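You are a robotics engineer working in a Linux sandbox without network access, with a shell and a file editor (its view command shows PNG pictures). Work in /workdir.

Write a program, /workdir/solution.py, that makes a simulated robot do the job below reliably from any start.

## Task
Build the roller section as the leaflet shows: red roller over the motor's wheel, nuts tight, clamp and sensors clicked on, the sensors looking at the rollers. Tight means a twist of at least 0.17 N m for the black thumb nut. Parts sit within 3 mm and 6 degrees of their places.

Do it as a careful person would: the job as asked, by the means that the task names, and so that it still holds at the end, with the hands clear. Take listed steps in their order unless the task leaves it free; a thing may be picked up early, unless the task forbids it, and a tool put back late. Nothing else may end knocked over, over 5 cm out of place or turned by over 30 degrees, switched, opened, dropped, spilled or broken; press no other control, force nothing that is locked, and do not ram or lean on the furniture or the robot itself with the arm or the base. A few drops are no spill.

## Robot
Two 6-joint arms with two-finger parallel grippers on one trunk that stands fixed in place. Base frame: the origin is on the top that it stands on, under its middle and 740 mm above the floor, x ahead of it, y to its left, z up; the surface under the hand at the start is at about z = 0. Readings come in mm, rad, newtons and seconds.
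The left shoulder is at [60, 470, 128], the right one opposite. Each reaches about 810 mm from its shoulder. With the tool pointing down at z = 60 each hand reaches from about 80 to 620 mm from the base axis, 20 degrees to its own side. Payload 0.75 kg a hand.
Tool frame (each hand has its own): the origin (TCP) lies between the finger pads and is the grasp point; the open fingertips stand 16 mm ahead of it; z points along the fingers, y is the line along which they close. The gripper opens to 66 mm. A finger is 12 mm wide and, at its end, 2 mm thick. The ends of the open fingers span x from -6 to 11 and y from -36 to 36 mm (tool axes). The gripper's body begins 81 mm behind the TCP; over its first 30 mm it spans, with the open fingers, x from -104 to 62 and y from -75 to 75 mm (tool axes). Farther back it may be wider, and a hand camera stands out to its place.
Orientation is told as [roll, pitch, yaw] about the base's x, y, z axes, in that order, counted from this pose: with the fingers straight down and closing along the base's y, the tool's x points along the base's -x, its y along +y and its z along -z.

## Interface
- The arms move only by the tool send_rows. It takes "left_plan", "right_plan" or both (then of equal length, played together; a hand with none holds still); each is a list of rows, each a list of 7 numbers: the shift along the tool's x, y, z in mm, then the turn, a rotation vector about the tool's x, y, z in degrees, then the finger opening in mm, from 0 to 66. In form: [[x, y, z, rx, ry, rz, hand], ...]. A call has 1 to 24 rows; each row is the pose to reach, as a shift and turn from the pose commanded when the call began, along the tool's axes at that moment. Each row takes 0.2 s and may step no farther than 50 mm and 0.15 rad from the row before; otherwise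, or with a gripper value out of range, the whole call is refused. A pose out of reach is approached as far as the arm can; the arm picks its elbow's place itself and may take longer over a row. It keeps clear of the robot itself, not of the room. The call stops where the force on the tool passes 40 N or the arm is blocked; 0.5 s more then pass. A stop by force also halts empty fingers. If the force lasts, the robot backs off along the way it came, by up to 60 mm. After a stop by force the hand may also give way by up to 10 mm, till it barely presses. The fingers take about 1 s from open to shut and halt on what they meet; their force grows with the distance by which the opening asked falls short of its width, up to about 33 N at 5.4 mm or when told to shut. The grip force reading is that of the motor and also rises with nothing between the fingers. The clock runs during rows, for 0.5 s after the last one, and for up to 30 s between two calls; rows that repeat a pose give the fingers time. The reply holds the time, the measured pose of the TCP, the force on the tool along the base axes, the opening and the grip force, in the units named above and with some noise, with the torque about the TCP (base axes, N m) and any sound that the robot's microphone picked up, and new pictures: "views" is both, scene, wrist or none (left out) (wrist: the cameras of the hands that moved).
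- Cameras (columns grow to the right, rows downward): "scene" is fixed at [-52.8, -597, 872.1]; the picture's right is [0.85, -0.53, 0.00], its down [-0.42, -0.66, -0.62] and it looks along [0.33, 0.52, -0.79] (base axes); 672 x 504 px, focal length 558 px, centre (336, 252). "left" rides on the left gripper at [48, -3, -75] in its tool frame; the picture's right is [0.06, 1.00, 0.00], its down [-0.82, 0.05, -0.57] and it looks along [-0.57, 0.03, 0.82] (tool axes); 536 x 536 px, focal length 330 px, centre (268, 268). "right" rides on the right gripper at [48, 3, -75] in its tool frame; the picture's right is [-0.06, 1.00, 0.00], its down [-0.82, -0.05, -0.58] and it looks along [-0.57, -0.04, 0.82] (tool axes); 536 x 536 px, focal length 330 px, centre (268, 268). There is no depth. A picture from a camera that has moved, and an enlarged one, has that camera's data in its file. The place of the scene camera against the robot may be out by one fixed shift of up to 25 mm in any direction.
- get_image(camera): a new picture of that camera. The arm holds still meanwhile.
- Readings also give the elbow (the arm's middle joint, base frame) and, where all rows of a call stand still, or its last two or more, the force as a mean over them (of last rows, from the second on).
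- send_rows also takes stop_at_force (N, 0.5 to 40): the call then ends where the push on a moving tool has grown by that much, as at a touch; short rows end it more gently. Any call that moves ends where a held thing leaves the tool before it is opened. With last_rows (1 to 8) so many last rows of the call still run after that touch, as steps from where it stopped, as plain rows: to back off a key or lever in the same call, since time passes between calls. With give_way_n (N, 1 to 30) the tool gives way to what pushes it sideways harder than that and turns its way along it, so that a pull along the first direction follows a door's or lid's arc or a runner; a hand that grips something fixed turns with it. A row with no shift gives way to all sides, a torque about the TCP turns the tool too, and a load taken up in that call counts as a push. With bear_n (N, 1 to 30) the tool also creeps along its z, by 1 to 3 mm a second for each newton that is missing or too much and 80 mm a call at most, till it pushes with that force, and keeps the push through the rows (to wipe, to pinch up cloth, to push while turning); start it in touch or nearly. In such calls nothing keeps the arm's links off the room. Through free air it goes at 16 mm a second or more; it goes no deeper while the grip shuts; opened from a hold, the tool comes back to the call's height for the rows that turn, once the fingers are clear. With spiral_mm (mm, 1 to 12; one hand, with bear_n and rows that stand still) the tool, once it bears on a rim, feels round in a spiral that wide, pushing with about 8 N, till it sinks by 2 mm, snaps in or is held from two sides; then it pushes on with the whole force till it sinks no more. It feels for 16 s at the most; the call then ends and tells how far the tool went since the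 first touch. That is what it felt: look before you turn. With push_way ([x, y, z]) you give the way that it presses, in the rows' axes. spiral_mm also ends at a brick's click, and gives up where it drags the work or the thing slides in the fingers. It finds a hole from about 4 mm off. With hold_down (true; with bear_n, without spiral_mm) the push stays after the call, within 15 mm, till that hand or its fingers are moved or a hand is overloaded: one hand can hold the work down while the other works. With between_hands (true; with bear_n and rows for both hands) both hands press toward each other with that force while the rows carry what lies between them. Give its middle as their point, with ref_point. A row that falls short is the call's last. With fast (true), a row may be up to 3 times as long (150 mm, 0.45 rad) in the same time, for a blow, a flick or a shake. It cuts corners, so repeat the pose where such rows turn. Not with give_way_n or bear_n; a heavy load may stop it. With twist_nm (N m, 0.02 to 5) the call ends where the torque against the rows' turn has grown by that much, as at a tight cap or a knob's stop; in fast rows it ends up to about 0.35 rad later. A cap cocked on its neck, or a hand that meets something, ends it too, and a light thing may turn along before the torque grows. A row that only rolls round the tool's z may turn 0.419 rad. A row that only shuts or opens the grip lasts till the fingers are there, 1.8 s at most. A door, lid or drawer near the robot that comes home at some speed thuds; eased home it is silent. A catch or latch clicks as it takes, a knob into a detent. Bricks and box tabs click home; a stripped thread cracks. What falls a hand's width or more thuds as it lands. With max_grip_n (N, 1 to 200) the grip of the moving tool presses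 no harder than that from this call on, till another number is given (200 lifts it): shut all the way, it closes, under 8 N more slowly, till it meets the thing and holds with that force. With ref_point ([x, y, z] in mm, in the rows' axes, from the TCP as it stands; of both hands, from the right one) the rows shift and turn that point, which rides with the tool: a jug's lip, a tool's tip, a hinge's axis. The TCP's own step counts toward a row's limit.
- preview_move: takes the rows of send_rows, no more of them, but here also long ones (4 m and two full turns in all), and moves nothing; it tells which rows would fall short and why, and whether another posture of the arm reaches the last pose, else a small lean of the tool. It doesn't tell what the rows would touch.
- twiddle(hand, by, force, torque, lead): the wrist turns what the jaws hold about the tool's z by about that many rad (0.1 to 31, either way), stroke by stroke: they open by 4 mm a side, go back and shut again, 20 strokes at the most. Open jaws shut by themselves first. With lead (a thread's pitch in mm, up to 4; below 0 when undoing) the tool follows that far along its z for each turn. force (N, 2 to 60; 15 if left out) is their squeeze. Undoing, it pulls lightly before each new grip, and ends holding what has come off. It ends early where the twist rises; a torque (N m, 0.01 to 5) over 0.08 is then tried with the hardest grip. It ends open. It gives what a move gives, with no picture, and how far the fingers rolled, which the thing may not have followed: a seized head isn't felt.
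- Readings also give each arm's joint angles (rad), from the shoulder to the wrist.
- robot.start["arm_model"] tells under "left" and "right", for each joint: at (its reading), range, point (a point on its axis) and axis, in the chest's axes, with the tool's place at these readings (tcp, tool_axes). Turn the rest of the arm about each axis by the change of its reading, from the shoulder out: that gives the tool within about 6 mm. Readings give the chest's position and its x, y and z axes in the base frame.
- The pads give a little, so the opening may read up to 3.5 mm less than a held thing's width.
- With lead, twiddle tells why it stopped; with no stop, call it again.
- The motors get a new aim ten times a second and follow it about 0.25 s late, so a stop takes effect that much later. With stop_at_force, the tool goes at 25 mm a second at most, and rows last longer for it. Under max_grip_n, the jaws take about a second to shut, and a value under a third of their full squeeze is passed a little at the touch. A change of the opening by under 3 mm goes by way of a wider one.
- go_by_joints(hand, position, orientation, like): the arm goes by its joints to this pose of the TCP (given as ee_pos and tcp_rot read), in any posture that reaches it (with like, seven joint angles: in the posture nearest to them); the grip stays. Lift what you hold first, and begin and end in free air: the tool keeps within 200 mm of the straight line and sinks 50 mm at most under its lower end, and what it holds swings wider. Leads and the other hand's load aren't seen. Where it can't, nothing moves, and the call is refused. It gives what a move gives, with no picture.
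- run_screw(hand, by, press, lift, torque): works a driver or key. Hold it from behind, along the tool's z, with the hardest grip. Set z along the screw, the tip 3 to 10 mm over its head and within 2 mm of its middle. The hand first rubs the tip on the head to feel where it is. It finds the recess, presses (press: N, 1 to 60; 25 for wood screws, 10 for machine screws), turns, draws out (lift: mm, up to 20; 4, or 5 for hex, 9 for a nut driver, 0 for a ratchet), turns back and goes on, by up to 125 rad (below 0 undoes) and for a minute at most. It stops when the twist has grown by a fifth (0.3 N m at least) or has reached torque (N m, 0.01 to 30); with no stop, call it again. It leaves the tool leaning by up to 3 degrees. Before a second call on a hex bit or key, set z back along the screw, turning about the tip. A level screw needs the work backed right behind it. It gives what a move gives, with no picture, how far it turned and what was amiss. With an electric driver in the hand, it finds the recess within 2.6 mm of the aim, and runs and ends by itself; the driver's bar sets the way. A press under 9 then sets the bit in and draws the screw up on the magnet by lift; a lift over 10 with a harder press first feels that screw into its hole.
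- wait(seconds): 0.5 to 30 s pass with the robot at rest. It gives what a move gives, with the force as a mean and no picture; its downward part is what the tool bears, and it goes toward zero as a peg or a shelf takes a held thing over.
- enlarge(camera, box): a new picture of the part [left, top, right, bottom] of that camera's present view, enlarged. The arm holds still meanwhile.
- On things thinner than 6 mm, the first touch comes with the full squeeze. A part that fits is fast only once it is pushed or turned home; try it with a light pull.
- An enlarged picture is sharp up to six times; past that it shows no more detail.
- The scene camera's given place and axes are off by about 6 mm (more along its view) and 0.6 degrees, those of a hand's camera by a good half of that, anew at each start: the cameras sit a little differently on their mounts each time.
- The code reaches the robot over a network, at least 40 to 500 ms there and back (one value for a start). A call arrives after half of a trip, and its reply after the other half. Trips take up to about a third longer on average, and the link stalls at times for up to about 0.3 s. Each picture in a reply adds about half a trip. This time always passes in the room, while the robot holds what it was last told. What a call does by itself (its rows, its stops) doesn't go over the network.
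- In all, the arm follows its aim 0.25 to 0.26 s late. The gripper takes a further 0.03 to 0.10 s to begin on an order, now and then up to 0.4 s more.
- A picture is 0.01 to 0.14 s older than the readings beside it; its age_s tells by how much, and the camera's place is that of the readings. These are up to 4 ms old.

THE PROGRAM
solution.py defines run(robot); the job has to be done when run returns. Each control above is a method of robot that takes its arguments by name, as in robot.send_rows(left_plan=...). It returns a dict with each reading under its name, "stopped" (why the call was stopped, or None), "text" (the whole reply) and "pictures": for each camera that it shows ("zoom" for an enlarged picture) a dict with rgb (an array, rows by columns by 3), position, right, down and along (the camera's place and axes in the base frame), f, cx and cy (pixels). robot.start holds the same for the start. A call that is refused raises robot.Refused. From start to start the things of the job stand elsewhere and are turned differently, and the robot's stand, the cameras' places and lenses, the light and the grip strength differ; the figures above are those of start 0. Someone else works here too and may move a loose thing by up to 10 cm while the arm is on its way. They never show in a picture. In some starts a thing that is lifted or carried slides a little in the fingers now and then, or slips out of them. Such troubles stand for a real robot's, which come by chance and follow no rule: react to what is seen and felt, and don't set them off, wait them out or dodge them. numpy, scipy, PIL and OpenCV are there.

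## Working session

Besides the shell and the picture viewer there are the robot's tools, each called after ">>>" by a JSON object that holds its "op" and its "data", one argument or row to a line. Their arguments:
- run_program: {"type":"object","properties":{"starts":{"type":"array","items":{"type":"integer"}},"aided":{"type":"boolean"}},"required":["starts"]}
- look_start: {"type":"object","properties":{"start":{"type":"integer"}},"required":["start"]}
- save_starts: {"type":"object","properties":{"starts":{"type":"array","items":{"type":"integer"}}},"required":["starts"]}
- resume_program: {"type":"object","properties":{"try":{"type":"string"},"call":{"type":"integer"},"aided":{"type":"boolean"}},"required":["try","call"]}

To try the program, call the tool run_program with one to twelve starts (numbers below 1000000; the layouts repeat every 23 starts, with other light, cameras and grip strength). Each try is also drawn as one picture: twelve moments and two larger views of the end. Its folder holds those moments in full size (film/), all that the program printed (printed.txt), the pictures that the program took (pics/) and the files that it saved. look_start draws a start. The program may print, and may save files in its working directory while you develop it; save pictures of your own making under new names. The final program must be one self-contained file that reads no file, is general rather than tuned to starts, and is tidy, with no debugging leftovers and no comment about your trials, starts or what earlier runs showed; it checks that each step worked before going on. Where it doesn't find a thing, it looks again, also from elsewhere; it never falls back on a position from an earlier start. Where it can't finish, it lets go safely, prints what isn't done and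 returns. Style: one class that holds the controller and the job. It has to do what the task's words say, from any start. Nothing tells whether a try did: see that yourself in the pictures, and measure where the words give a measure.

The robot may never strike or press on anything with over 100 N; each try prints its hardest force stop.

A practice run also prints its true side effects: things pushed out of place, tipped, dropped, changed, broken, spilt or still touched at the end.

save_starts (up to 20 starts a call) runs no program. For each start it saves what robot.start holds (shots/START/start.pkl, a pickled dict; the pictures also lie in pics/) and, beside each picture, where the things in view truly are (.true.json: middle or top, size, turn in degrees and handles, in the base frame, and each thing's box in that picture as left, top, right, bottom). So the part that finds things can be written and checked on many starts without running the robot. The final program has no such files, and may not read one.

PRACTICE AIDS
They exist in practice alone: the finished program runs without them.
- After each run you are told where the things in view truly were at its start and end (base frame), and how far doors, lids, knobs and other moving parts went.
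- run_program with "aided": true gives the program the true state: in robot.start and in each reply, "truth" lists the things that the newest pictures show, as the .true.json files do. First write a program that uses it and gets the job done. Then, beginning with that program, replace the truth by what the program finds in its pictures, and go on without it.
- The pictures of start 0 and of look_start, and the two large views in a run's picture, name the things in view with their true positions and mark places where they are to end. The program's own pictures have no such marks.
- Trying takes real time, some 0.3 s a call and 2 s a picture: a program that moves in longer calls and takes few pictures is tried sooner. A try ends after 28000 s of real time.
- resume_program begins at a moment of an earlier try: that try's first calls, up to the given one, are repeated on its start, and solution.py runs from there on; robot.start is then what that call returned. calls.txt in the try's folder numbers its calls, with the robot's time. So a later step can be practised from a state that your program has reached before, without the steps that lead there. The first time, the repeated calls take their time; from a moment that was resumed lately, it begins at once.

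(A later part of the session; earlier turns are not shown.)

```bash
cd /workdir/src; cat c4_job.py
```

```text
    # ------------------------------------------------------------ choosing a way
    def obstacles(self, near, but, radius=160):
        """The solids that a hand at this point has to keep off."""
        placed = [(node.kind.model, self.where(node)) for node in self.things() if node is not but]
        solids = [moved(s, T) for model, T in placed if length(T[:2, 3] - near[:2]) < radius + 200 for s in model.solids]
        solids += self.keep_off()
        return [s for s in solids if length(np.clip(near, s.corners.min(0), s.corners.max(0))[:2] - near[:2]) < radius]

    def strain(self, arm, T, kind, width):
        """How awkward it is for an arm to have the tool at this pose, and above it; infinite if it can't be."""
        tilt = np.degrees(np.arccos(np.clip(-T[2, 2], -1, 1)))
        high = raised(T, max(45, 75 + np.ptp(kind.model.corners[:, 2]) - T[2, 3]))
        if tilt > 37 or length(put(high, (0, 0, -200)) - arm.chain.point[SHOULDER]) > 640:
            return np.inf
        q = self.reaches(arm, T)
        above = None if q is None else self.reaches(arm, high, 0.4)
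        if above is None:
            return np.inf
        gaps = (self.foot_gap(arm, q, width + PLAY), self.wall_gap(arm, 0.6 * q + 0.4 * above),
                clearance(self.keep_off(), put(high, hand_points(WIDE))).min())
        failed = [between(T, F) for side, F in self.mishaps if side == arm.side]
        failed = sum(4 * np.exp(-(length(off[3:]) / 0.3) ** 2) for off in failed if length(off[:2]) < 45)
        return tilt / 20 + 0.2 * q[ROLL] ** 2 + 8 * max(0, 1.25 - q[ELBOW]) ** 2 + sum(map(cramp, gaps)) + failed

    def effort(self, arm, T, kind, width, obstacles, asides=(0,)):
        """The strain of a pose together with its lack of room, for the best of these shifts of the open fingers."""
        strain, options = self.strain(arm, T, kind, width), [(np.inf, 0)]
        for aside in asides if strain < np.inf else ():
            room = clearance(obstacles, put(T, hand_points(width + PLAY) + (0, aside, 0))).min()
            options.append((strain + cramp(1.6 * room) + abs(aside) / 3, aside))
            if room > 3:
                break
        return min(options)

    def takes(self, parts):
        """The ways to grip these loose parts."""
        found = []
        for part in parts:
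            kind, obstacles, efforts = part.kind, self.obstacles(part.T[:3, 3], part), {}
            for arm, grasp, turn in itertools.product(self.arms, kind.grasps, kind.turns):
                T = part.T @ turn @ grasp.T
                if abs((turn @ grasp.T)[2, 1]) > 0.01:
                    continue
                key = (arm.side, grasp.width, *T.round(2).ravel())
                if key not in efforts:
                    efforts[key] = self.effort(arm, T, kind, grasp.width, obstacles, kind.asides)
                cost, aside = efforts[key]
                if cost < np.inf:
                    found.append(Bag(cost=cost, arm=arm, part=part, turn=turn, grasp=grasp, aside=aside))
        return found

    def best_way(self, takes, seat):
        """Of these ways to grip, the best one for taking the part on to a seat, or None."""
        efforts, best = {}, None
        obstacles = takes and self.obstacles(seat[:3, 3], takes[0].part)
        for take in sorted(takes, key=lambda take: take.cost):
            if best and take.cost > best.cost:
                break
            key, grasp = (take.arm.side, id(take.grasp)), take.grasp
            if key not in efforts:
                efforts[key] = self.effort(take.arm, seat @ grasp.T, take.part.kind, grasp.width, obstacles)[0]
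            if take.cost + efforts[key] < (best.cost if best else np.inf):
                best = Bag(**vars(take) | dict(cost=take.cost + efforts[key], spot=None))
        return best

    def free_spots(self, part):
        """For each place in front of the plate, the roomiest first: the poses in which a part can lie there."""
        kind, size = part.kind, length(part.kind.model.corners[:, :2]).max()
        obstacles = self.obstacles(np.array([165.0, 0, 0]), part, 300)
        places = np.array([(x, y, 8.0) for y in (0, 30, -30, 60, -60) for x in (165, 135, 195)])
        for x, y, _ in places[np.argsort(-np.minimum(35, clearance(obstacles, places) - size), kind="stable")]:
            spots = [flat(x, y, kind.rests[-1], yaw) for yaw in range(-90, -90 + kind.period, 30)]
            yield [T for T in spots if clearance(obstacles, put(T, kind.model.rows[::10, :3])).min() > 10]

    def relays(self, takes, seat):
        """Ways to put a part down in front of the plate, where a hand can take it on to its seat."""
        found = []
        for spots in self.free_spots(takes[0].part):
            for spot in spots:
                way = self.best_way(takes, spot)
                onward = way and self.best_way(self.takes([Bag(kind=way.part.kind, T=spot)]), seat)
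                if onward:
                    way.cost, way.spot = way.cost + onward.cost + 4, spot
                    found.append(way)
            if found:
                break
        return found

    def choose(self, parts, seat):
        takes = self.takes(parts)
        ways = [way for way in [self.best_way(takes, seat)] if way]
        if takes and (not ways or ways[0].cost > 8):
            ways += self.relays(takes, seat)
        if not ways:
            raise RuntimeError(f"the {parts[0].name} is out of reach")
        return min(ways, key=lambda way: way.cost)

    # ------------------------------------------------------------ handling parts
    def pick(self, way):
        """Grips a loose part and lifts it a little. False if it no longer lies where it was seen."""
        arm, part, grasp = way.arm, way.part, way.grasp
        kind, seen = part.kind, part.T @ way.turn
        self.lay(part, seen)
        goal = lambda height: raised(self.where(part) @ grasp.T @ pose((0, way.aside, 0)), height)
        top = put(seen, kind.model.corners)[:, 2].max() - put(goal(0), FINGERTIP)[2]
        arm.opening = WIDE
        self.travel(arm, goal(top + 35))
        picture = self.look(arm)
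        if kind.period == 360:
            self.face(arm, picture, part)
        self.review(arm, picture)
        part.known = part.known and self.observe(arm, picture, part, 0.5)
        if not part.known or (np.abs(between(seen, part.T)) > (20, 20, 20, 0.3, 0.3, 0.3)).any():
            return False
        arm.opening = min(WIDE, grasp.width + PLAY)
        for height in (top + 5, 0):
            self.move(arm, goal(height), pace=15)
            if not self.observe(arm, self.look(arm), part, 0.45):
                self.move(arm, goal(top + 35), pace=15)
                return False
        self.servo(arm, goal(0), tolerance=0.7)
        arm.held, arm.grasp = part, grasp
        if not (part.astray or self.over_plate(part.T)):
            part.homes.append(part.T)
        self.set_fingers(arm, 0)
        if not self.grips(arm):
            raise RuntimeError(f"the {part.name} isn't gripped as it should be")
        tool = self.where(arm.tool)
        part.T = pose(tool[:3, 1] * (tool[:3, 1] @ (tool - part.T)[:3, 3])) @ part.T
        self.loosen(part, level_spread(part.T, (1.2, 1.2, 0.1), (0.3, 0.3, 2)))
        self.observe(arm, self.look(arm), part, 0.4)
        self.attach(part, arm.tool)
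        part.astray = False
        self.loosen(part, self.in_fingers(part, GRIP))
        for T in self.way_out(arm, self.where(part)):
            self.move(arm, T, pace=10)
        return True

    def way_out(self, arm, T):
        """Tool poses that draw the held part, lying at T, out from under the edge of the arm's foot."""
        tool = T @ inv(arm.held.T)
        near = length(put(T, arm.held.kind.model.corners)[:, :2] - arm.foot[:2]).min()
        along = unit(tool[:3, 0] * (1, 1, 0))
        out = along * np.sign(along @ (tool[:3, 3] - arm.foot)) * min(30, 145 - near)
        return [raised(tool, 8), pose(out) @ raised(tool, 9)] if near < 140 else []

    def grips(self, arm):
        return arm.opening == 0 and -4.5 < arm.width - arm.grasp.width < 2.5

    @staticmethod
    def in_fingers(part, cov):
        """A covariance that is told in the tool's axes, in those of the held part."""
        carry = adjoint(inv(part.T))
        return carry @ cov @ carry.T

    def track(self, arm, picture):
        """Measures how the held part sits in the fingers; a long slide takes more than one round."""
        return any(self.follow(arm, picture, arm.held, self.in_fingers(arm.held, SLIP)) > least for least in (0.6, 0.5, 0.42))

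    def sight(self, arm, guides):
        """Looks at the held part and at what it goes onto."""
        picture = self.look(arm)
        if not any([self.observe(arm, picture, node) for node in [self.plate] + guides]):
            raise RuntimeError("the plate can't be made out")
        if not self.track(arm, picture):
            raise RuntimeError(f"the {arm.held.name} can't be made out in the fingers")

    def seat_pose(self, kind, seat, guides):
        """Where a seat is in the base frame, given how the frames that carry it have come to sit."""
        pegs = put(seat, kind.pegs)
        if guides:
            nearest = [min(guides, key=lambda frame: abs(frame.seat[1, 3] - peg[1])) for peg in pegs]
            shifts = np.array([put(frame.T @ inv(frame.seat), peg) - peg for frame, peg in zip(nearest, pegs)])
            span = pegs[1] - pegs[0]
            yaw = np.degrees(np.cross(span, shifts[1] - shifts[0])[2] / (span @ span))
            seat = seat @ flat(*shifts.mean(0)[:2], 0, yaw)
        return self.where(self.plate) @ seat

    def insert(self, arm, seat, guides):
        """Lines the held part up over its seat and dips it, here and there if need be, till it goes in."""
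        part, kind = arm.held, arm.held.kind
        aside = 4 * np.sign(seat[1, 3]) * ("frame" in part.name)
        goal = lambda height, y=0.0: self.seat_pose(kind, seat, guides) @ pose((0, y, height)) @ inv(part.T)
        heights = lambda: put(inv(self.seat_pose(kind, seat, guides)) @ self.where(part), kind.pegs)[:, 2]
        self.travel(arm, goal(kind.rim + 26, aside))
        self.sight(arm, guides)
        if self.has_slid(arm):
            raise RuntimeError(f"the {part.name} has slid too far in the fingers")
        self.move(arm, goal(kind.rim + GAP + 2, aside), pace=12)
        for nudge in NUDGES:
            for _ in range(2):
                for _ in range(4):
                    if heights().min() < kind.rim + 1.5:
                        self.dip(arm, heights().min() - kind.rim - GAP - 0.5)
                self.sight(arm, guides)
                target = flat(*goal(0)[:2, :2] @ nudge) @ goal(kind.rim)
                far = length(between(self.where(arm.tool), target)[:2]) > 2
                self.servo(arm, target, put(part.T, kind.pegs), 0.35, GAP)
                if not far:
                    break
            for _ in range(2):
                if heights().mean() > kind.rim - 3:
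                    self.dip(arm, heights().mean() - kind.rim + 4.5)
            self.touched(arm)
            self.sight(arm, guides)
            if heights().max() < kind.rim - 1.7:
                if part.name == "nut" or self.push_home(arm, goal(0), guides, heights):
                    return
                self.move(arm, goal(kind.rim + GAP + 1), pace=5, free=False)
            self.touched(arm)
        raise RuntimeError(f"the {part.name} doesn't go onto its seat")

    def has_slid(self, arm):
        """Whether the held part sits so far off its grasp that it had better be gripped anew."""
        off = six(inv(arm.held.T @ arm.grasp.T))
        return length(off[:3]) > 6 or length(off[3:]) > np.radians(5 if arm.held.name == "nut" else 12)

    def touched(self, arm):
        """A touch may have bent the arm and shifted the held part a little."""
        self.loosen(arm.tool, SLACK / 4)
        self.loosen(arm.held, self.in_fingers(arm.held, SLIP / 400))

    def push_home(self, arm, goal, guides, heights):
        """Lowers a part that has entered its seat and presses it. True if it is down and, where it should, has clicked."""
        self.clicked = False
        self.move(arm, goal, pace=5, free=False)
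        for force in (18, 28) if arm.held.kind.click else (6,):
            self.press(arm, force)
            if self.clicked:
                break
        self.touched(arm)
        self.sight(arm, guides)
        return self.clicked if arm.held.kind.click else heights().max() < 1.7

    def tighten(self, arm, nut):
        """Runs a nut down its stud, stroke by stroke as the frame leaves room, till it keeps taking the twist.

        Friction can feel like tightness, so an early resistance has to last longer.
        """
        start = self.where(self.plate) @ nut.seat @ flat(0, 0, 0.5, np.degrees(STROKE / 2)) @ arm.grasp.T
        arm.opening, twists = arm.grasp.width + 8, []
        self.travel(arm, start)
        while len(twists) < 45:
            if length(between(start, self.where(arm.tool))[:3] * (1, 1, 0.7)) > 1.3:
                self.move(arm, start)
            self.set_fingers(arm, 0)
            if not self.grips(arm):
                self.lose(nut)
                raise RuntimeError("the nut has come off")
            twist = self.roll(arm, 0.09)
            twists.append(twist if twist > 1.3 * TIGHT else max(twist, self.roll(arm, STROKE - 0.09, 2)))
            if len(twists) > 5 and min(twists[-3 if len(twists) > 22 else -6:]) > TIGHT:
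                return self.release(arm)
            self.set_fingers(arm, arm.grasp.width + 8)
            self.roll(arm, between(start, self.where(arm.tool))[5])
        raise RuntimeError("the nut doesn't get tight")

    def release(self, arm):
        """Opens the fingers and lifts them clear of the part."""
        arm.held = None
        self.set_fingers(arm, min(WIDE, arm.grasp.width + PLAY - 2))
        self.move(arm, raised(self.where(arm.tool), 30), pace=10)

    def set_down(self, arm, spot):
        """Puts the held part on the table."""
        part = arm.held
        goal = lambda height: raised(spot, height) @ inv(part.T)
        self.travel(arm, raised((self.way_out(arm, spot) or [goal(9)])[-1], 16))
        self.track(arm, self.look(arm))
        self.move(arm, *self.way_out(arm, spot)[::-1], goal(-1), pace=5, free=False)
        self.lay(part, flat(*self.where(part)[:2, 3], spot[2, 3], yaw_of(self.where(part))))
        self.release(arm)

    def lose(self, part, seen=False):
        """A part isn't where it should be; if it wasn't seen either, it has to be looked for."""
        self.attach(part, None)
        part.seat, part.astray, part.known = None, True, seen

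    def inspect(self, arm, part):
        """Checks that a part sits in its place, if in doubt from more sides."""
        corners = part.kind.model.corners * ((0, 0, 1) if part.name == "nut" else 1)
        levers = length(np.cross(part.kind.model.corners[:, None], np.eye(3))).max(0)
        play = spread(0.6, np.degrees(0.5 / levers) + (0, 0, 10 * (part.name == "nut")))
        at, yaw = put(self.plate.T, part.seat[:3, 3]), yaw_of(self.where(arm.tool) @ pose(turn=TOOL_DOWN))
        arm.opening = WIDE
        self.move(arm, raised(self.where(arm.tool), 25))
        for swing in (None, 45, -45):
            if swing is None or self.view(arm, at, 190, wrap(yaw, 180) + swing):
                picture = self.look(arm)
                self.observe(arm, picture, self.plate)
                self.restart(part, self.plate, part.seat, play)
                seen = self.follow(arm, picture, part, 25 * play) > 0.5
                if seen and np.abs(put(part.T, corners) - put(part.seat, corners)).max() < 2.2:
                    return
        if part.name != "nut" or not seen:
            self.lose(part, seen)
        raise RuntimeError(f"the {part.name} doesn't sit right")

    def fetch(self, name, seat):
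        """Gets a part of this kind into a hand that can take it to the seat, if need be by way of the table."""
        for _ in range(8):
            for part in self.parts:
                if part.name == name and not part.known and part.T[0, 3]:
                    self.search([name], [(*part.T[:2, 3], yaw) for yaw in (0, 60)])
            if not self.loose(name):
                self.search([name], [(x, sign * y, yaw) for sign in (-1, 1) for x, y, yaw in PLACES])
            if not self.loose(name):
                raise RuntimeError(f"no {name} is found")
            way = self.choose([part for part in self.loose(name) if self.over_plate(part.T)] or self.loose(name), seat)
            if self.pick(way):
                if way.spot is None:
                    return way.arm
                self.set_down(way.arm, way.spot)
        raise RuntimeError(f"the {name} can't be picked up")

    def place(self, name, seat, guides):
        """Puts a part of this kind on its seat and lets go of it."""
        arm = self.fetch(name, self.seat_pose(KINDS[name], seat, guides))
        part = arm.held
        self.insert(arm, seat, guides)
        if name == "nut":
            self.press(arm, 4)
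            self.roll(arm, STROKE / 2, 2)
        self.attach(part, self.plate)
        part.seat, part.arm = seat, arm
        self.release(arm)
        if part.kind.click and not self.clicked:
            self.lose(part, True)
            raise RuntimeError(f"the {name} has come loose")
        return part

    def mount(self, name, seat, carriers):
        """One step of the leaflet, or what is left of it after a failure."""
        part = next((part for part in self.parts if part.seat is seat), None)
        part = part or self.place(name, seat, [part for part in self.parts if part.name in carriers])
        if name == "nut":
            self.tighten(part.arm, part)
        self.inspect(part.arm, part)
        self.mishaps = []

    def recover(self):
        """After a failure: notes the pose, and puts down what a hand still holds or notes where it has lost it."""
        for arm in self.arms:
            part = arm.held
            if part and not (self.grips(arm) and part.parent is arm.tool):
                self.lose(part)
                arm.held = None
            if arm.opening == 0 and not arm.held:
                self.release(arm)
            if not arm.parked:
                self.mishaps.append((arm.side, self.where(arm.tool)))
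                self.start_afresh(arm, 25)
            if arm.held:
                spots = [T for spots in itertools.islice(self.free_spots(part), 4) for T in spots] + part.homes
                self.set_down(arm, min(spots, key=lambda T: self.effort(
                    arm, T @ inv(part.T), part.kind, arm.grasp.width, self.obstacles(T[:3, 3], part))))

    def attempt(self, action, *arguments):
        """Tries something until it works, tidying up after each failure."""
        for count in range(TRIES):
            try:
                if count:
                    self.recover()
                return action(*arguments)
            except (RuntimeError, self.robot.Refused) as trouble:
                if count == TRIES - 1:
                    raise RuntimeError(trouble) from None

    def prepare(self):
        for arm in self.arms:
            self.see_fingers(arm, as_picture(self.robot.start["pictures"][arm.side]))
            self.jump(arm, self.joints_for(arm, raised(self.where(arm.tool), 5)))

    def withdraw(self):
        for arm in self.arms:
            self.park(arm)

    def build(self):
        try:
            self.prepare()
            self.attempt(self.find_plate)
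            for arm in self.arms:
                self.attempt(self.calibrate, arm)
            self.attempt(self.survey)
            for name, seat, carriers in STEPS:
                self.attempt(self.mount, name, seat, carriers)
                self.done += 1
            print("The roller section is built.")
        except RuntimeError as trouble:
            print(f"Stopped, as {trouble}. Not mounted:", ", ".join(name for name, _, _ in STEPS[self.done:]))
            with contextlib.suppress(RuntimeError):
                self.attempt(self.recover)
        with contextlib.suppress(RuntimeError):
            self.attempt(self.withdraw)


def run(robot):
    RollerSection(robot).build()
```

```bash
cd /workdir/src; cat a_geometry.py ab_models.py
```

```text
"""Builds the roller section with two arms, guided by the hand cameras.

Every part is a small set of convex solids. Parts are found by colour and located by fitting their
edges. One Kalman filter ties the parts, the plate, the camera mounts and the arms' joint errors
together, and the arms are servoed through their joint friction to the poses that it gives.
Lengths are in mm.
"""
import contextlib
import functools
import itertools
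import re
from types import SimpleNamespace as Bag

import cv2
import numpy as np
from scipy.linalg import block_diag
from scipy.spatial import ConvexHull
from scipy.spatial.transform import Rotation

cv2.setNumThreads(1)

UP = np.array([0.0, 0.0, 1.0])
TOOL_DOWN = np.diag([-1.0, 1.0, -1.0])


# ---------------------------------------------------------------------------------------- poses
def pose(at=(0, 0, 0), turn=None):
    """A 4x4 pose from a position and a rotation matrix."""
    T = np.eye(4)
    T[:3, 3] = at
    if turn is not None:
        T[:3, :3] = turn
    return T


def rot(vector):
    return cv2.Rodrigues(np.array(vector, float))[0]


def turned(x=0.0, y=0.0, z=0.0):
    """A pure turn: degrees about x, then y, then z."""
    return pose(turn=Rotation.from_euler("xyz", (x, y, z), degrees=True).as_matrix())


def flat(x, y, z=0.0, yaw=0.0):
    return pose((x, y, z), rot(UP * np.radians(yaw)))


def raised(T, height):
    return pose(UP * height) @ T


def inv(T):
    return pose(-T[:3, :3].T @ T[:3, 3], T[:3, :3].T)


def put(T, points):
    return np.asarray(points, float) @ T[:3, :3].T + T[:3, 3]


def step(vector):
    """A pose from a shift and a rotation vector."""
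    return pose(vector[:3], rot(vector[3:]))


def six(T):
    return np.r_[T[:3, 3], Rotation.from_matrix(T[:3, :3]).as_rotvec()]


def between(A, B):
    """The shift and the rotation vector, in base axes, that lead from pose A to pose B."""
    return six(pose(B[:3, 3] - A[:3, 3], B[:3, :3] @ A[:3, :3].T))


def skew(v):
    return np.array([[0, -v[2], v[1]], [v[2], 0, -v[0]], [-v[1], v[0], 0]])


def adjoint(T):
    """Carries a small step in T's own axes over to the axes that T is given in."""
    R = T[:3, :3]
    return np.block([[R, skew(T[:3, 3]) @ R], [np.zeros((3, 3)), R]])


def spread(mm, degrees):
    """Covariance of a small step with these standard deviations."""
    return np.diag(np.r_[np.ones(3) * mm, np.radians(np.ones(3) * degrees)] ** 2)


def level_spread(T, mm, degrees):
    """Covariance, in T's own axes, of a step whose standard deviations are told in base axes."""
    A = adjoint(pose(turn=T[:3, :3].T))
    return A @ spread(mm, degrees) @ A.T


def length(v):
    return np.linalg.norm(v, axis=-1)


def unit(v):
    return v / (length(v)[..., None] + 1e-12)


def yaw_of(T):
    return np.degrees(np.arctan2(T[1, 0], T[0, 0]))


def wrap(angle, period=360.0):
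    return (angle + period / 2) % period - period / 2


# ----------------------------------------------------------------------------------------- arms
JOINTS = [0, 1, 3, 4, 5, 6]
SHOULDER, ELBOW, ROLL = 1, 2, 5


def read_chain(start, side):
    """An arm's joint axes in the base frame."""
    model = start["arm_model"][side]
    square = lambda axes: Rotation.from_matrix(np.array(axes, float).T).as_matrix()
    chest = pose(start["chest position"], square(start["chest axes"]))
    at, point, axis, limits = (np.array(model[key], float)[JOINTS] for key in ("at", "point", "axis", "range"))
    return Bag(at=at, point=put(chest, point), axis=unit(axis @ chest[:3, :3].T), limits=limits,
               tool=chest @ pose(model["tcp"], square(model["tool_axes"])))


def forward(chain, q):
    """The tool's pose, its Jacobian, and a point on each joint's axis."""
    R, shift, axes, points = np.eye(3), np.zeros(3), np.empty((6, 3)), np.empty((6, 3))
    for j in range(6):
        axes[j], points[j] = R @ chain.axis[j], R @ chain.point[j] + shift
        R = R @ rot(chain.axis[j] * (q[j] - chain.at[j]))
        shift = points[j] - R @ chain.point[j]
    T = pose(shift, R) @ chain.tool
    return T, np.vstack([np.cross(axes, T[:3, 3] - points).T, axes.T]), points


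def backward(chain, T, q):
    """Joint angles near q that give this pose, or None."""
    for _ in range(40):
        now, J, _ = forward(chain, q)
        miss = between(now, T)
        if length(miss[:3]) < 1e-3 and length(miss[3:]) < 1e-5:
            return q
        change = np.linalg.lstsq(J, miss, rcond=None)[0]
        q = q + change * min(1.0, 0.4 / np.abs(change).max())
        if q[ELBOW] < 0.2:
            return None
    return None


def weight_torques(chain, q, payload=0.0):
    """The rough torque (N m) that the arm's weight and a payload (kg) put on each joint."""
    T, J, p = forward(chain, q)
    masses = ((0.8, (p[1] + p[2]) / 2, 2), (0.8, (p[2] + p[4]) / 2, 3), (0.9, (p[4] + T[:3, 3]) / 2, 5),
              (payload, T[:3, 3], 5))
    torques = np.zeros(6)
    for mass, at, borne_by in masses:
        torques[:borne_by] += (np.cross(at - p, -9.81e-3 * mass * UP) * J[3:].T).sum(1)[:borne_by]
    return torques


# --------------------------------------------------------------------------------------- solids
COLOURS = dict(mat=(35, 82, 103), plate=(192, 187, 182), pink=(150, 60, 78), green=(104, 136, 72),
               navy=(32, 36, 72), grey=(66, 66, 68), steel=(140, 142, 144), gear=(114, 115, 117),
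               black=(34, 34, 34), red=(148, 51, 58), purple=(115, 106, 146), yellow=(164, 144, 58),
               blue=(52, 84, 130), white=(200, 198, 198), cap=(91, 84, 86), tray=(60, 60, 62),
               hole=(36, 36, 36), bore=(14, 14, 14), olive=(56, 48, 16), hidden=(33, 33, 33))
PAINT = {name: k for k, name in enumerate(COLOURS)}
OPPONENT = np.array([[0.33, 0.33, 0.33], [0.7, -0.7, 0.0], [0.4, 0.4, -0.8]])
TINT = np.log(np.array(list(COLOURS.values()), float) + 12) @ OPPONENT.T


def hull(paint, corners, edges=(), rounding=0.0):
    """A convex solid; its edges are pairs of corner numbers."""
    corners = np.array(corners, float)
    planes = np.unique(np.round(ConvexHull(corners).equations, 6), axis=0)
    return Bag(paint=PAINT[paint], corners=corners, planes=planes, edges=list(edges), rounding=rounding, radius=None)


def prism(paint, outline, low, high, axis=2, rounding=0.0):
    """A convex outline drawn out from low to high along an axis."""
    n = len(outline)
    corners = [np.insert(np.array(p, float), axis, h) for h in (low, high) for p in outline]
    edges = [(a + k, a + (k + 1) % n) for a in (0, n) for k in range(n)] + [(k, k + n) for k in range(n)]
    return hull(paint, corners, edges, rounding)


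def box(paint, x0, x1, y0, y1, z0, z1, rounding=0.0):
    return prism(paint, [(x0, y0), (x1, y0), (x1, y1), (x0, y1)], z0, z1, 2, rounding)


def rod(paint, a, b, radius, rounding=0.0):
    a, b = np.array(a, float), np.array(b, float)
    axis = unit(b - a)
    u = unit(np.cross(axis, (0.3, 0.5, 0.8)))
    v = np.cross(axis, u)
    angles = np.arange(12)[:, None] * np.pi / 6
    ring = 1.02 * radius * (np.cos(angles) * u + np.sin(angles) * v)
    return Bag(paint=PAINT[paint], corners=np.vstack([a + ring, b + ring]), a=a, b=b, axis=axis, u=u, v=v,
               radius=radius, rounding=rounding)


def moved(solid, T):
    """A copy of a solid at another pose."""
    copy = Bag(**vars(solid))
    copy.corners = put(T, solid.corners)
    if solid.radius is None:
        copy.planes = solid.planes @ inv(T)
    else:
        copy.a, copy.b = put(T, [solid.a, solid.b])
        copy.axis, copy.u, copy.v = np.array([solid.axis, solid.u, solid.v]) @ T[:3, :3].T
    return copy


def edge_runs(s):
    """For each edge of a solid: its length, and a function from a fraction of it to point, way and two normals."""
    if s.radius is None:
        for i, j in s.edges:
            a, b = s.corners[i], s.corners[j]
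            off = np.abs(s.planes @ np.r_[a, 1]) + np.abs(s.planes @ np.r_[b, 1])
            first, second = s.planes[np.argsort(off)[:2], :3]
            way, span = unit(b - a), length(b - a) - 1.0 - s.rounding
            yield span, lambda t: ((a + b) / 2 + (t - 0.5) * span * way, way, first, second)
    else:
        out = lambda t: np.cos(2 * np.pi * t) * s.u + np.sin(2 * np.pi * t) * s.v
        for end, normal in ((s.a, -s.axis), (s.b, s.axis)):
            yield 2 * np.pi * s.radius, lambda t: (end + s.radius * out(t), out(t + 0.25), out(t), normal)


def shape(solids, counts=None):
    """A rigid set of solids with points strewn along its edges."""
    rows, numbers = [np.zeros((0, 15))], []
    for k, s in enumerate(solids):
        for span, run in edge_runs(s):
            n = max(0, int(span / 0.5)) if counts is None else counts[len(numbers)]
            numbers.append(n)
            serial = np.arange(n)[:, None]
            columns = run((serial + 0.5) / max(n, 1)) + (k, serial - n // 2, s.rounding)
            rows.append(np.hstack([column + np.zeros((n, 1)) for column in columns]))
    return Bag(solids=solids, rows=np.vstack(rows), counts=numbers, corners=np.vstack([s.corners for s in solids]))


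def clearance(solids, points):
    """About how far each of the points is from the solids."""
    least = np.full(len(points), np.inf)
    for s in solids:
        if s.radius is None:
            off = (points @ s.planes[:, :3].T + s.planes[:, 3]).max(1)
        else:
            h = (points - s.a) @ s.axis
            off = np.max([length(points - s.a - h[:, None] * s.axis) - s.radius, -h, h - length(s.b - s.a)], 0)
        least = np.minimum(least, off)
    return least


# ---------------------------------------------------------------------------------------- parts
# The plate's x runs along the roller section, its y points to the sensor posts and its top is at z = 0.
# A part's axes are those of the plate when it sits in its place.
PLATE_TOP = 16.0
WALL_TOP = 60.3
SLOTS = [38.0 * k - 95.0 for k in range(6)]


def hole(x, y, z, radius, paint="hole"):
    return rod(paint, (x, y, z - 0.1), (x, y, z + 0.02), radius)


def plate_solids():
    solids = [box("plate", -185, 185, -60, 80, -13, 0, 0.8)]
    for s, paint, edge in ((-1, "pink", -60), (1, "green", 80)):
        solids += [box(paint, -148, 148, 35 * s - 4, 35 * s + 4, -0.5, 0.03),
                   box("grey", 76 * s - 7, 76 * s + 7, 57, 71, 0, 58, 0.8),
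                   box("grey", 76 * s - 4, 76 * s + 4, 60, 68, 58, 68, 0.8),
                   box("grey", 44.2 * s - 77.5, 44.2 * s - 74.5, -12, 12, 0, 5, 0.5),
                   box("grey", -77, -57, 15.2 * s - 1.5, 15.2 * s + 1.5, 0, 5, 0.5),
                   rod("steel", (-44.2, 18.1 * s, 0), (-44.2, 18.1 * s, 7.5), 1.9)]
        for e in (-1, 1):
            solids += [rod("steel", (160 * e, 35 * s, 0), (160 * e, 35 * s, 17), 2.8),
                       box("navy", 170.6 * e, 185.9 * e, edge - 8 * s, edge + 0.9 * s, -13, 0.6, 0.8)]
    return solids


def motor_solids():
    return [box("green", -42, 42, -13, 13, 0, 5, 0.7), box("gear", -40.2, 4, -11.9, 11.9, 5, 33, 1.5),
            rod("steel", (4, 0, 17.7), (35.8, 0, 17.7), 12), rod("cap", (35.8, 0, 17.7), (41, 0, 17.7), 11.9, 1.0),
            rod("black", (-19, 14.6, 23.8), (-19, 21.5, 23.8), 16.7, 0.7),
            rod("pink", (-19, 21.4, 23.8), (-19, 21.6, 23.8), 9)]


def clamp_solids():
    return [box("pink", -8, 8, -22, 22, 31, 35.5, 0.7)] + [box("pink", -8, 8, 14 * s, 22 * s, 0, 31, 0.7) for s in (-1, 1)]


def frame_solids(paint):
    floor = 49.3
    solids = [box(paint, -174, 174, -12, 12, 0, 5.5, 0.7), box(paint, -126, 126, -4, 4, 5.5, floor, 0.7)]
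    for a, b in zip([-126] + [x + 3.5 for x in SLOTS], [x - 3.5 for x in SLOTS] + [126]):
        outline = [(a, floor), (b, floor), (b, WALL_TOP - 2), (b - 2, WALL_TOP), (a + 2, WALL_TOP), (a, WALL_TOP - 2)]
        solids.append(prism(paint, outline, -4, 4, 1, 0.7))
    solids += [rod("steel", (x, 0, WALL_TOP), (x, 0, 69), 2.5, 1.0) for x in (-116, -76, 76, 116)]
    return solids + [hole(x, 0, 5.5, 3.6) for x in (-160, 160)]


def nut_solids():
    angles = np.radians(np.arange(12) * 30 + 15)
    return [prism("black", 12.35 * np.c_[np.cos(angles), np.sin(angles)], 4, 15, 2, 0.7),
            rod("black", (0, 0, 0), (0, 0, 4), 7), hole(0, 0, 15, 3.35, "bore")]


def roller_solids(paint):
    return [rod(paint, (0, -27, 0), (0, 27, 0), 11, 1.0), rod("black", (0, -30, 0), (0, 30, 0), 5),
            rod("steel", (0, -40, 0), (0, 40, 0), 3)]


def rail_solids():
    return [box("purple", -105, 105, -6, 6, 0, 12, 0.7)] + [hole(x, 0, 12, 3) for x in (-76, 76)]


def stop_solids():
    return [box("yellow", -7, 7, -43, 43, 0, 18, 0.7)] + [hole(0, y, 18, 3.2, "olive") for y in (-35, 35)]


def sensor_solids():
    return [box("blue", -13, 13, -9, 9, 0, 28, 0.8), prism("white", [(-8, 6), (0, -6), (8, 6)], 27.9, 28.03),
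            rod("black", (-4, -9, 22), (-4, -15, 22), 2.5, 1.5), rod("steel", (4, -9, 22), (4, -15, 22), 2.5, 1.5)]


def fingers(opening, paint="hidden"):
    """Both fingers in the tool's axes."""
    solids = []
    for s in (-1, 1):
        corners = np.array([(7.8, 0.1, 16), (-2.1, 0.1, 16), (7.8, 2, 16), (-2.1, 2, 16),
                            (22.8, 25.8, -50), (-23.7, 5.6, -50), (21.7, 5.6, -50), (-23.7, 25.8, -50)])
        root = [(-24, -49), (19, -41), (26.5, -46), (29, -53), (23, -85), (-35, -85)]
        solids += [hull(paint, (corners + (0, opening / 2, 0)) * (1, s, 1), [(0, 1), (2, 4), (1, 5)]),
                   hull("hidden", [(x, s * (opening / 2 + y), z) for x, z in root for y in (5.5, 32)])]
    return shape(solids)


def grasps(tip, across, width, leans=(0,), spins=(0,), pad=3.0):
    """Poses of the tool on a part: the fingertips go to tip and close along the axis across, on this width.

    The hand may lean about the closing line, and spin about the y of a round part.
    """
    return [Bag(width=width, T=turned(y=spin) @ pose(tip + UP * 5 * abs(np.sin(np.radians(lean))))
                @ turned(y=lean, z=flip + 90 * (across == "x")) @ pose(turn=TOOL_DOWN) @ pose((-pad, 0, -FINGERTIP[2])))
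            for flip in (0, 180) for lean in leans for spin in spins]


def kind(solids, paint, count, period, holds, rim, pegs=(0, 0), spins=(0,), rests=(0.0,), click=False):
    """What the job needs to know about one kind of part.

    paint: the colour to look for; period: the turn after which it looks the same; rim: its height over its seat when
    it first touches; pegs: this point and its opposite must be in line then; rests: the heights at which it may lie.
    The open fingers may come down off centre by one of the asides; they can roll a roller away from a neighbour.
    """
    turns = [turned(y=spin, z=yaw) for yaw in range(0, 360, period) for spin in spins]
    return Bag(model=shape(solids), paint=PAINT[paint], count=count, period=period, grasps=holds, turns=turns, rim=rim,
               pegs=np.outer((-1, 1), np.r_[pegs, 0.0]), rests=rests, click=click,
               asides=(0, 4.5, -4.5) + (9.5, -9.5) * (len(spins) > 1))


def frame_kind(paint):
    return kind(frame_solids(paint), paint, 1, 180, grasps((0, 0, 40), "y", 8, TILTS), 17, (160, 0))


def roller_kind(paint, count):
    holds = grasps((0, 0, -7.5), "x", 22, (0, -14, 14, -28, 28), TILTS[:7])
    return kind(roller_solids(paint), paint, count, 180, holds, 13, (0, 35), TILTS[:7], (ON_TRAY, 11.0))


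FINGERTIP = np.array([3.0, 0.0, 16.0])
TILTS = (0, -8, 8, -16, 16, -24, 24, -32, 32)
PLATE = kind(plate_solids(), "plate", 1, 360, [], 0, rests=(PLATE_TOP,))
TRAY = shape([box("tray", -25, 25, -42, 42, 0, 3.9)])
ON_TRAY = 15.0
CRADLES = [pose((x, y, 0)) for x in (-50, 0, 50) for y in (-100, 0, 100) if x or y]  # a roller's neighbours in the tray
KINDS = {
    "pink frame": frame_kind("pink"),
    "green frame": frame_kind("green"),
    "rail": kind(rail_solids(), "purple", 2, 180, grasps((0, 0, 3), "y", 12, TILTS), 8.7, (76, 0)),
    "stop": kind(stop_solids(), "yellow", 2, 180, grasps((0, 0, 5), "x", 14, TILTS), 8.7, (0, 35)),
    "red roller": roller_kind("red", 1),
    "clamp": kind(clamp_solids(), "pink", 1, 180,
                  grasps((0, 0, 18), "y", 44, TILTS) + grasps((0, 0, 20), "x", 16, TILTS), 7.5, (0, 18), click=True),
    "sensor": kind(sensor_solids(), "white", 2, 360, grasps((0, 0, 10), "x", 26, TILTS[:5]), 10, (8, 0), click=True),
    "motor": kind(motor_solids(), "gear", 1, 360, grasps((11, 0, 9), "y", 24), 5, (40, 0)),
    "steel roller": roller_kind("steel", 5),
    "nut": kind(nut_solids(), "black", 4, 30, grasps((0, 0, 8), "y", 24, pad=0.5), 11.5),
}

# The leaflet's steps: the part, its seat on the plate, and the frames that carry it.
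BOTH = ("pink frame", "green frame")
STEPS = ([("motor", flat(-76, 0), ()), ("clamp", flat(-44.2, 0), ()),
          ("green frame", flat(0, 35), ()), ("pink frame", flat(0, -35), ())]
         + [("nut", flat(x, y, 5.5), ()) for x in (160, -160) for y in (35, -35)]
         + [("red roller" if x == SLOTS[0] else "steel roller", flat(x, 0, 52.3), BOTH) for x in SLOTS[::-1]]
         + [("rail", flat(0, 35, WALL_TOP), BOTH[1:]), ("rail", flat(0, -35, WALL_TOP), BOTH[:1])]
         + [("stop", flat(x, 0, WALL_TOP), BOTH) for x in (116, -116)]
         + [("sensor", flat(x, 64, 58), ()) for x in (76, -76)])

# The hands keep off the back wall, its window sill, the side wall and the leaflet's stand, whose y counts from the
# plate's, and off the camera mast and the arms' feet.
SIDE_WALL = 585.0
ROOM = [box("mat", 733, 900, -900, 900, 0, 900), box("mat", 700, 900, -900, 900, 165, 900),
        box("mat", -200, 900, SIDE_WALL, 900, 0, 900), prism("mat", [(505, 0), (645, 270), (700, 0)], -215, 215, 1)]
STANDS = [rod("mat", (0, 0, 0), (0, 0, 900), 55)]
STANDS += [rod("mat", (60, y, 0), (60, y, top), radius) for y in (-470, 470) for top, radius in ((50, 105), (150, 65))]


def cramp(gap):
    """What it costs to come this near to something."""
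    return 4 * np.exp(-gap / 8) if gap > -3 else np.inf


@functools.cache
def hand_points(opening):
    """Points on the outside of the gripper, in the tool's axes."""
    finger = [(x, s * (opening / 2 + y), z) for s in (-1, 1) for z in np.linspace(16, -50, 9)
              for x in (7.8 + 0.23 * (16 - z), 3, -2.1 - 0.33 * (16 - z)) for y in (0.5, 2 + 0.36 * (16 - z))]
    body = [(x, y, z) for x in (-104, -78, -52, -25, 25, 62) for y in range(-75, 76, 25) for z in (-78, -115, -150)
            if min(abs(x), abs(y)) < 30]
    return np.array(finger + body)
```

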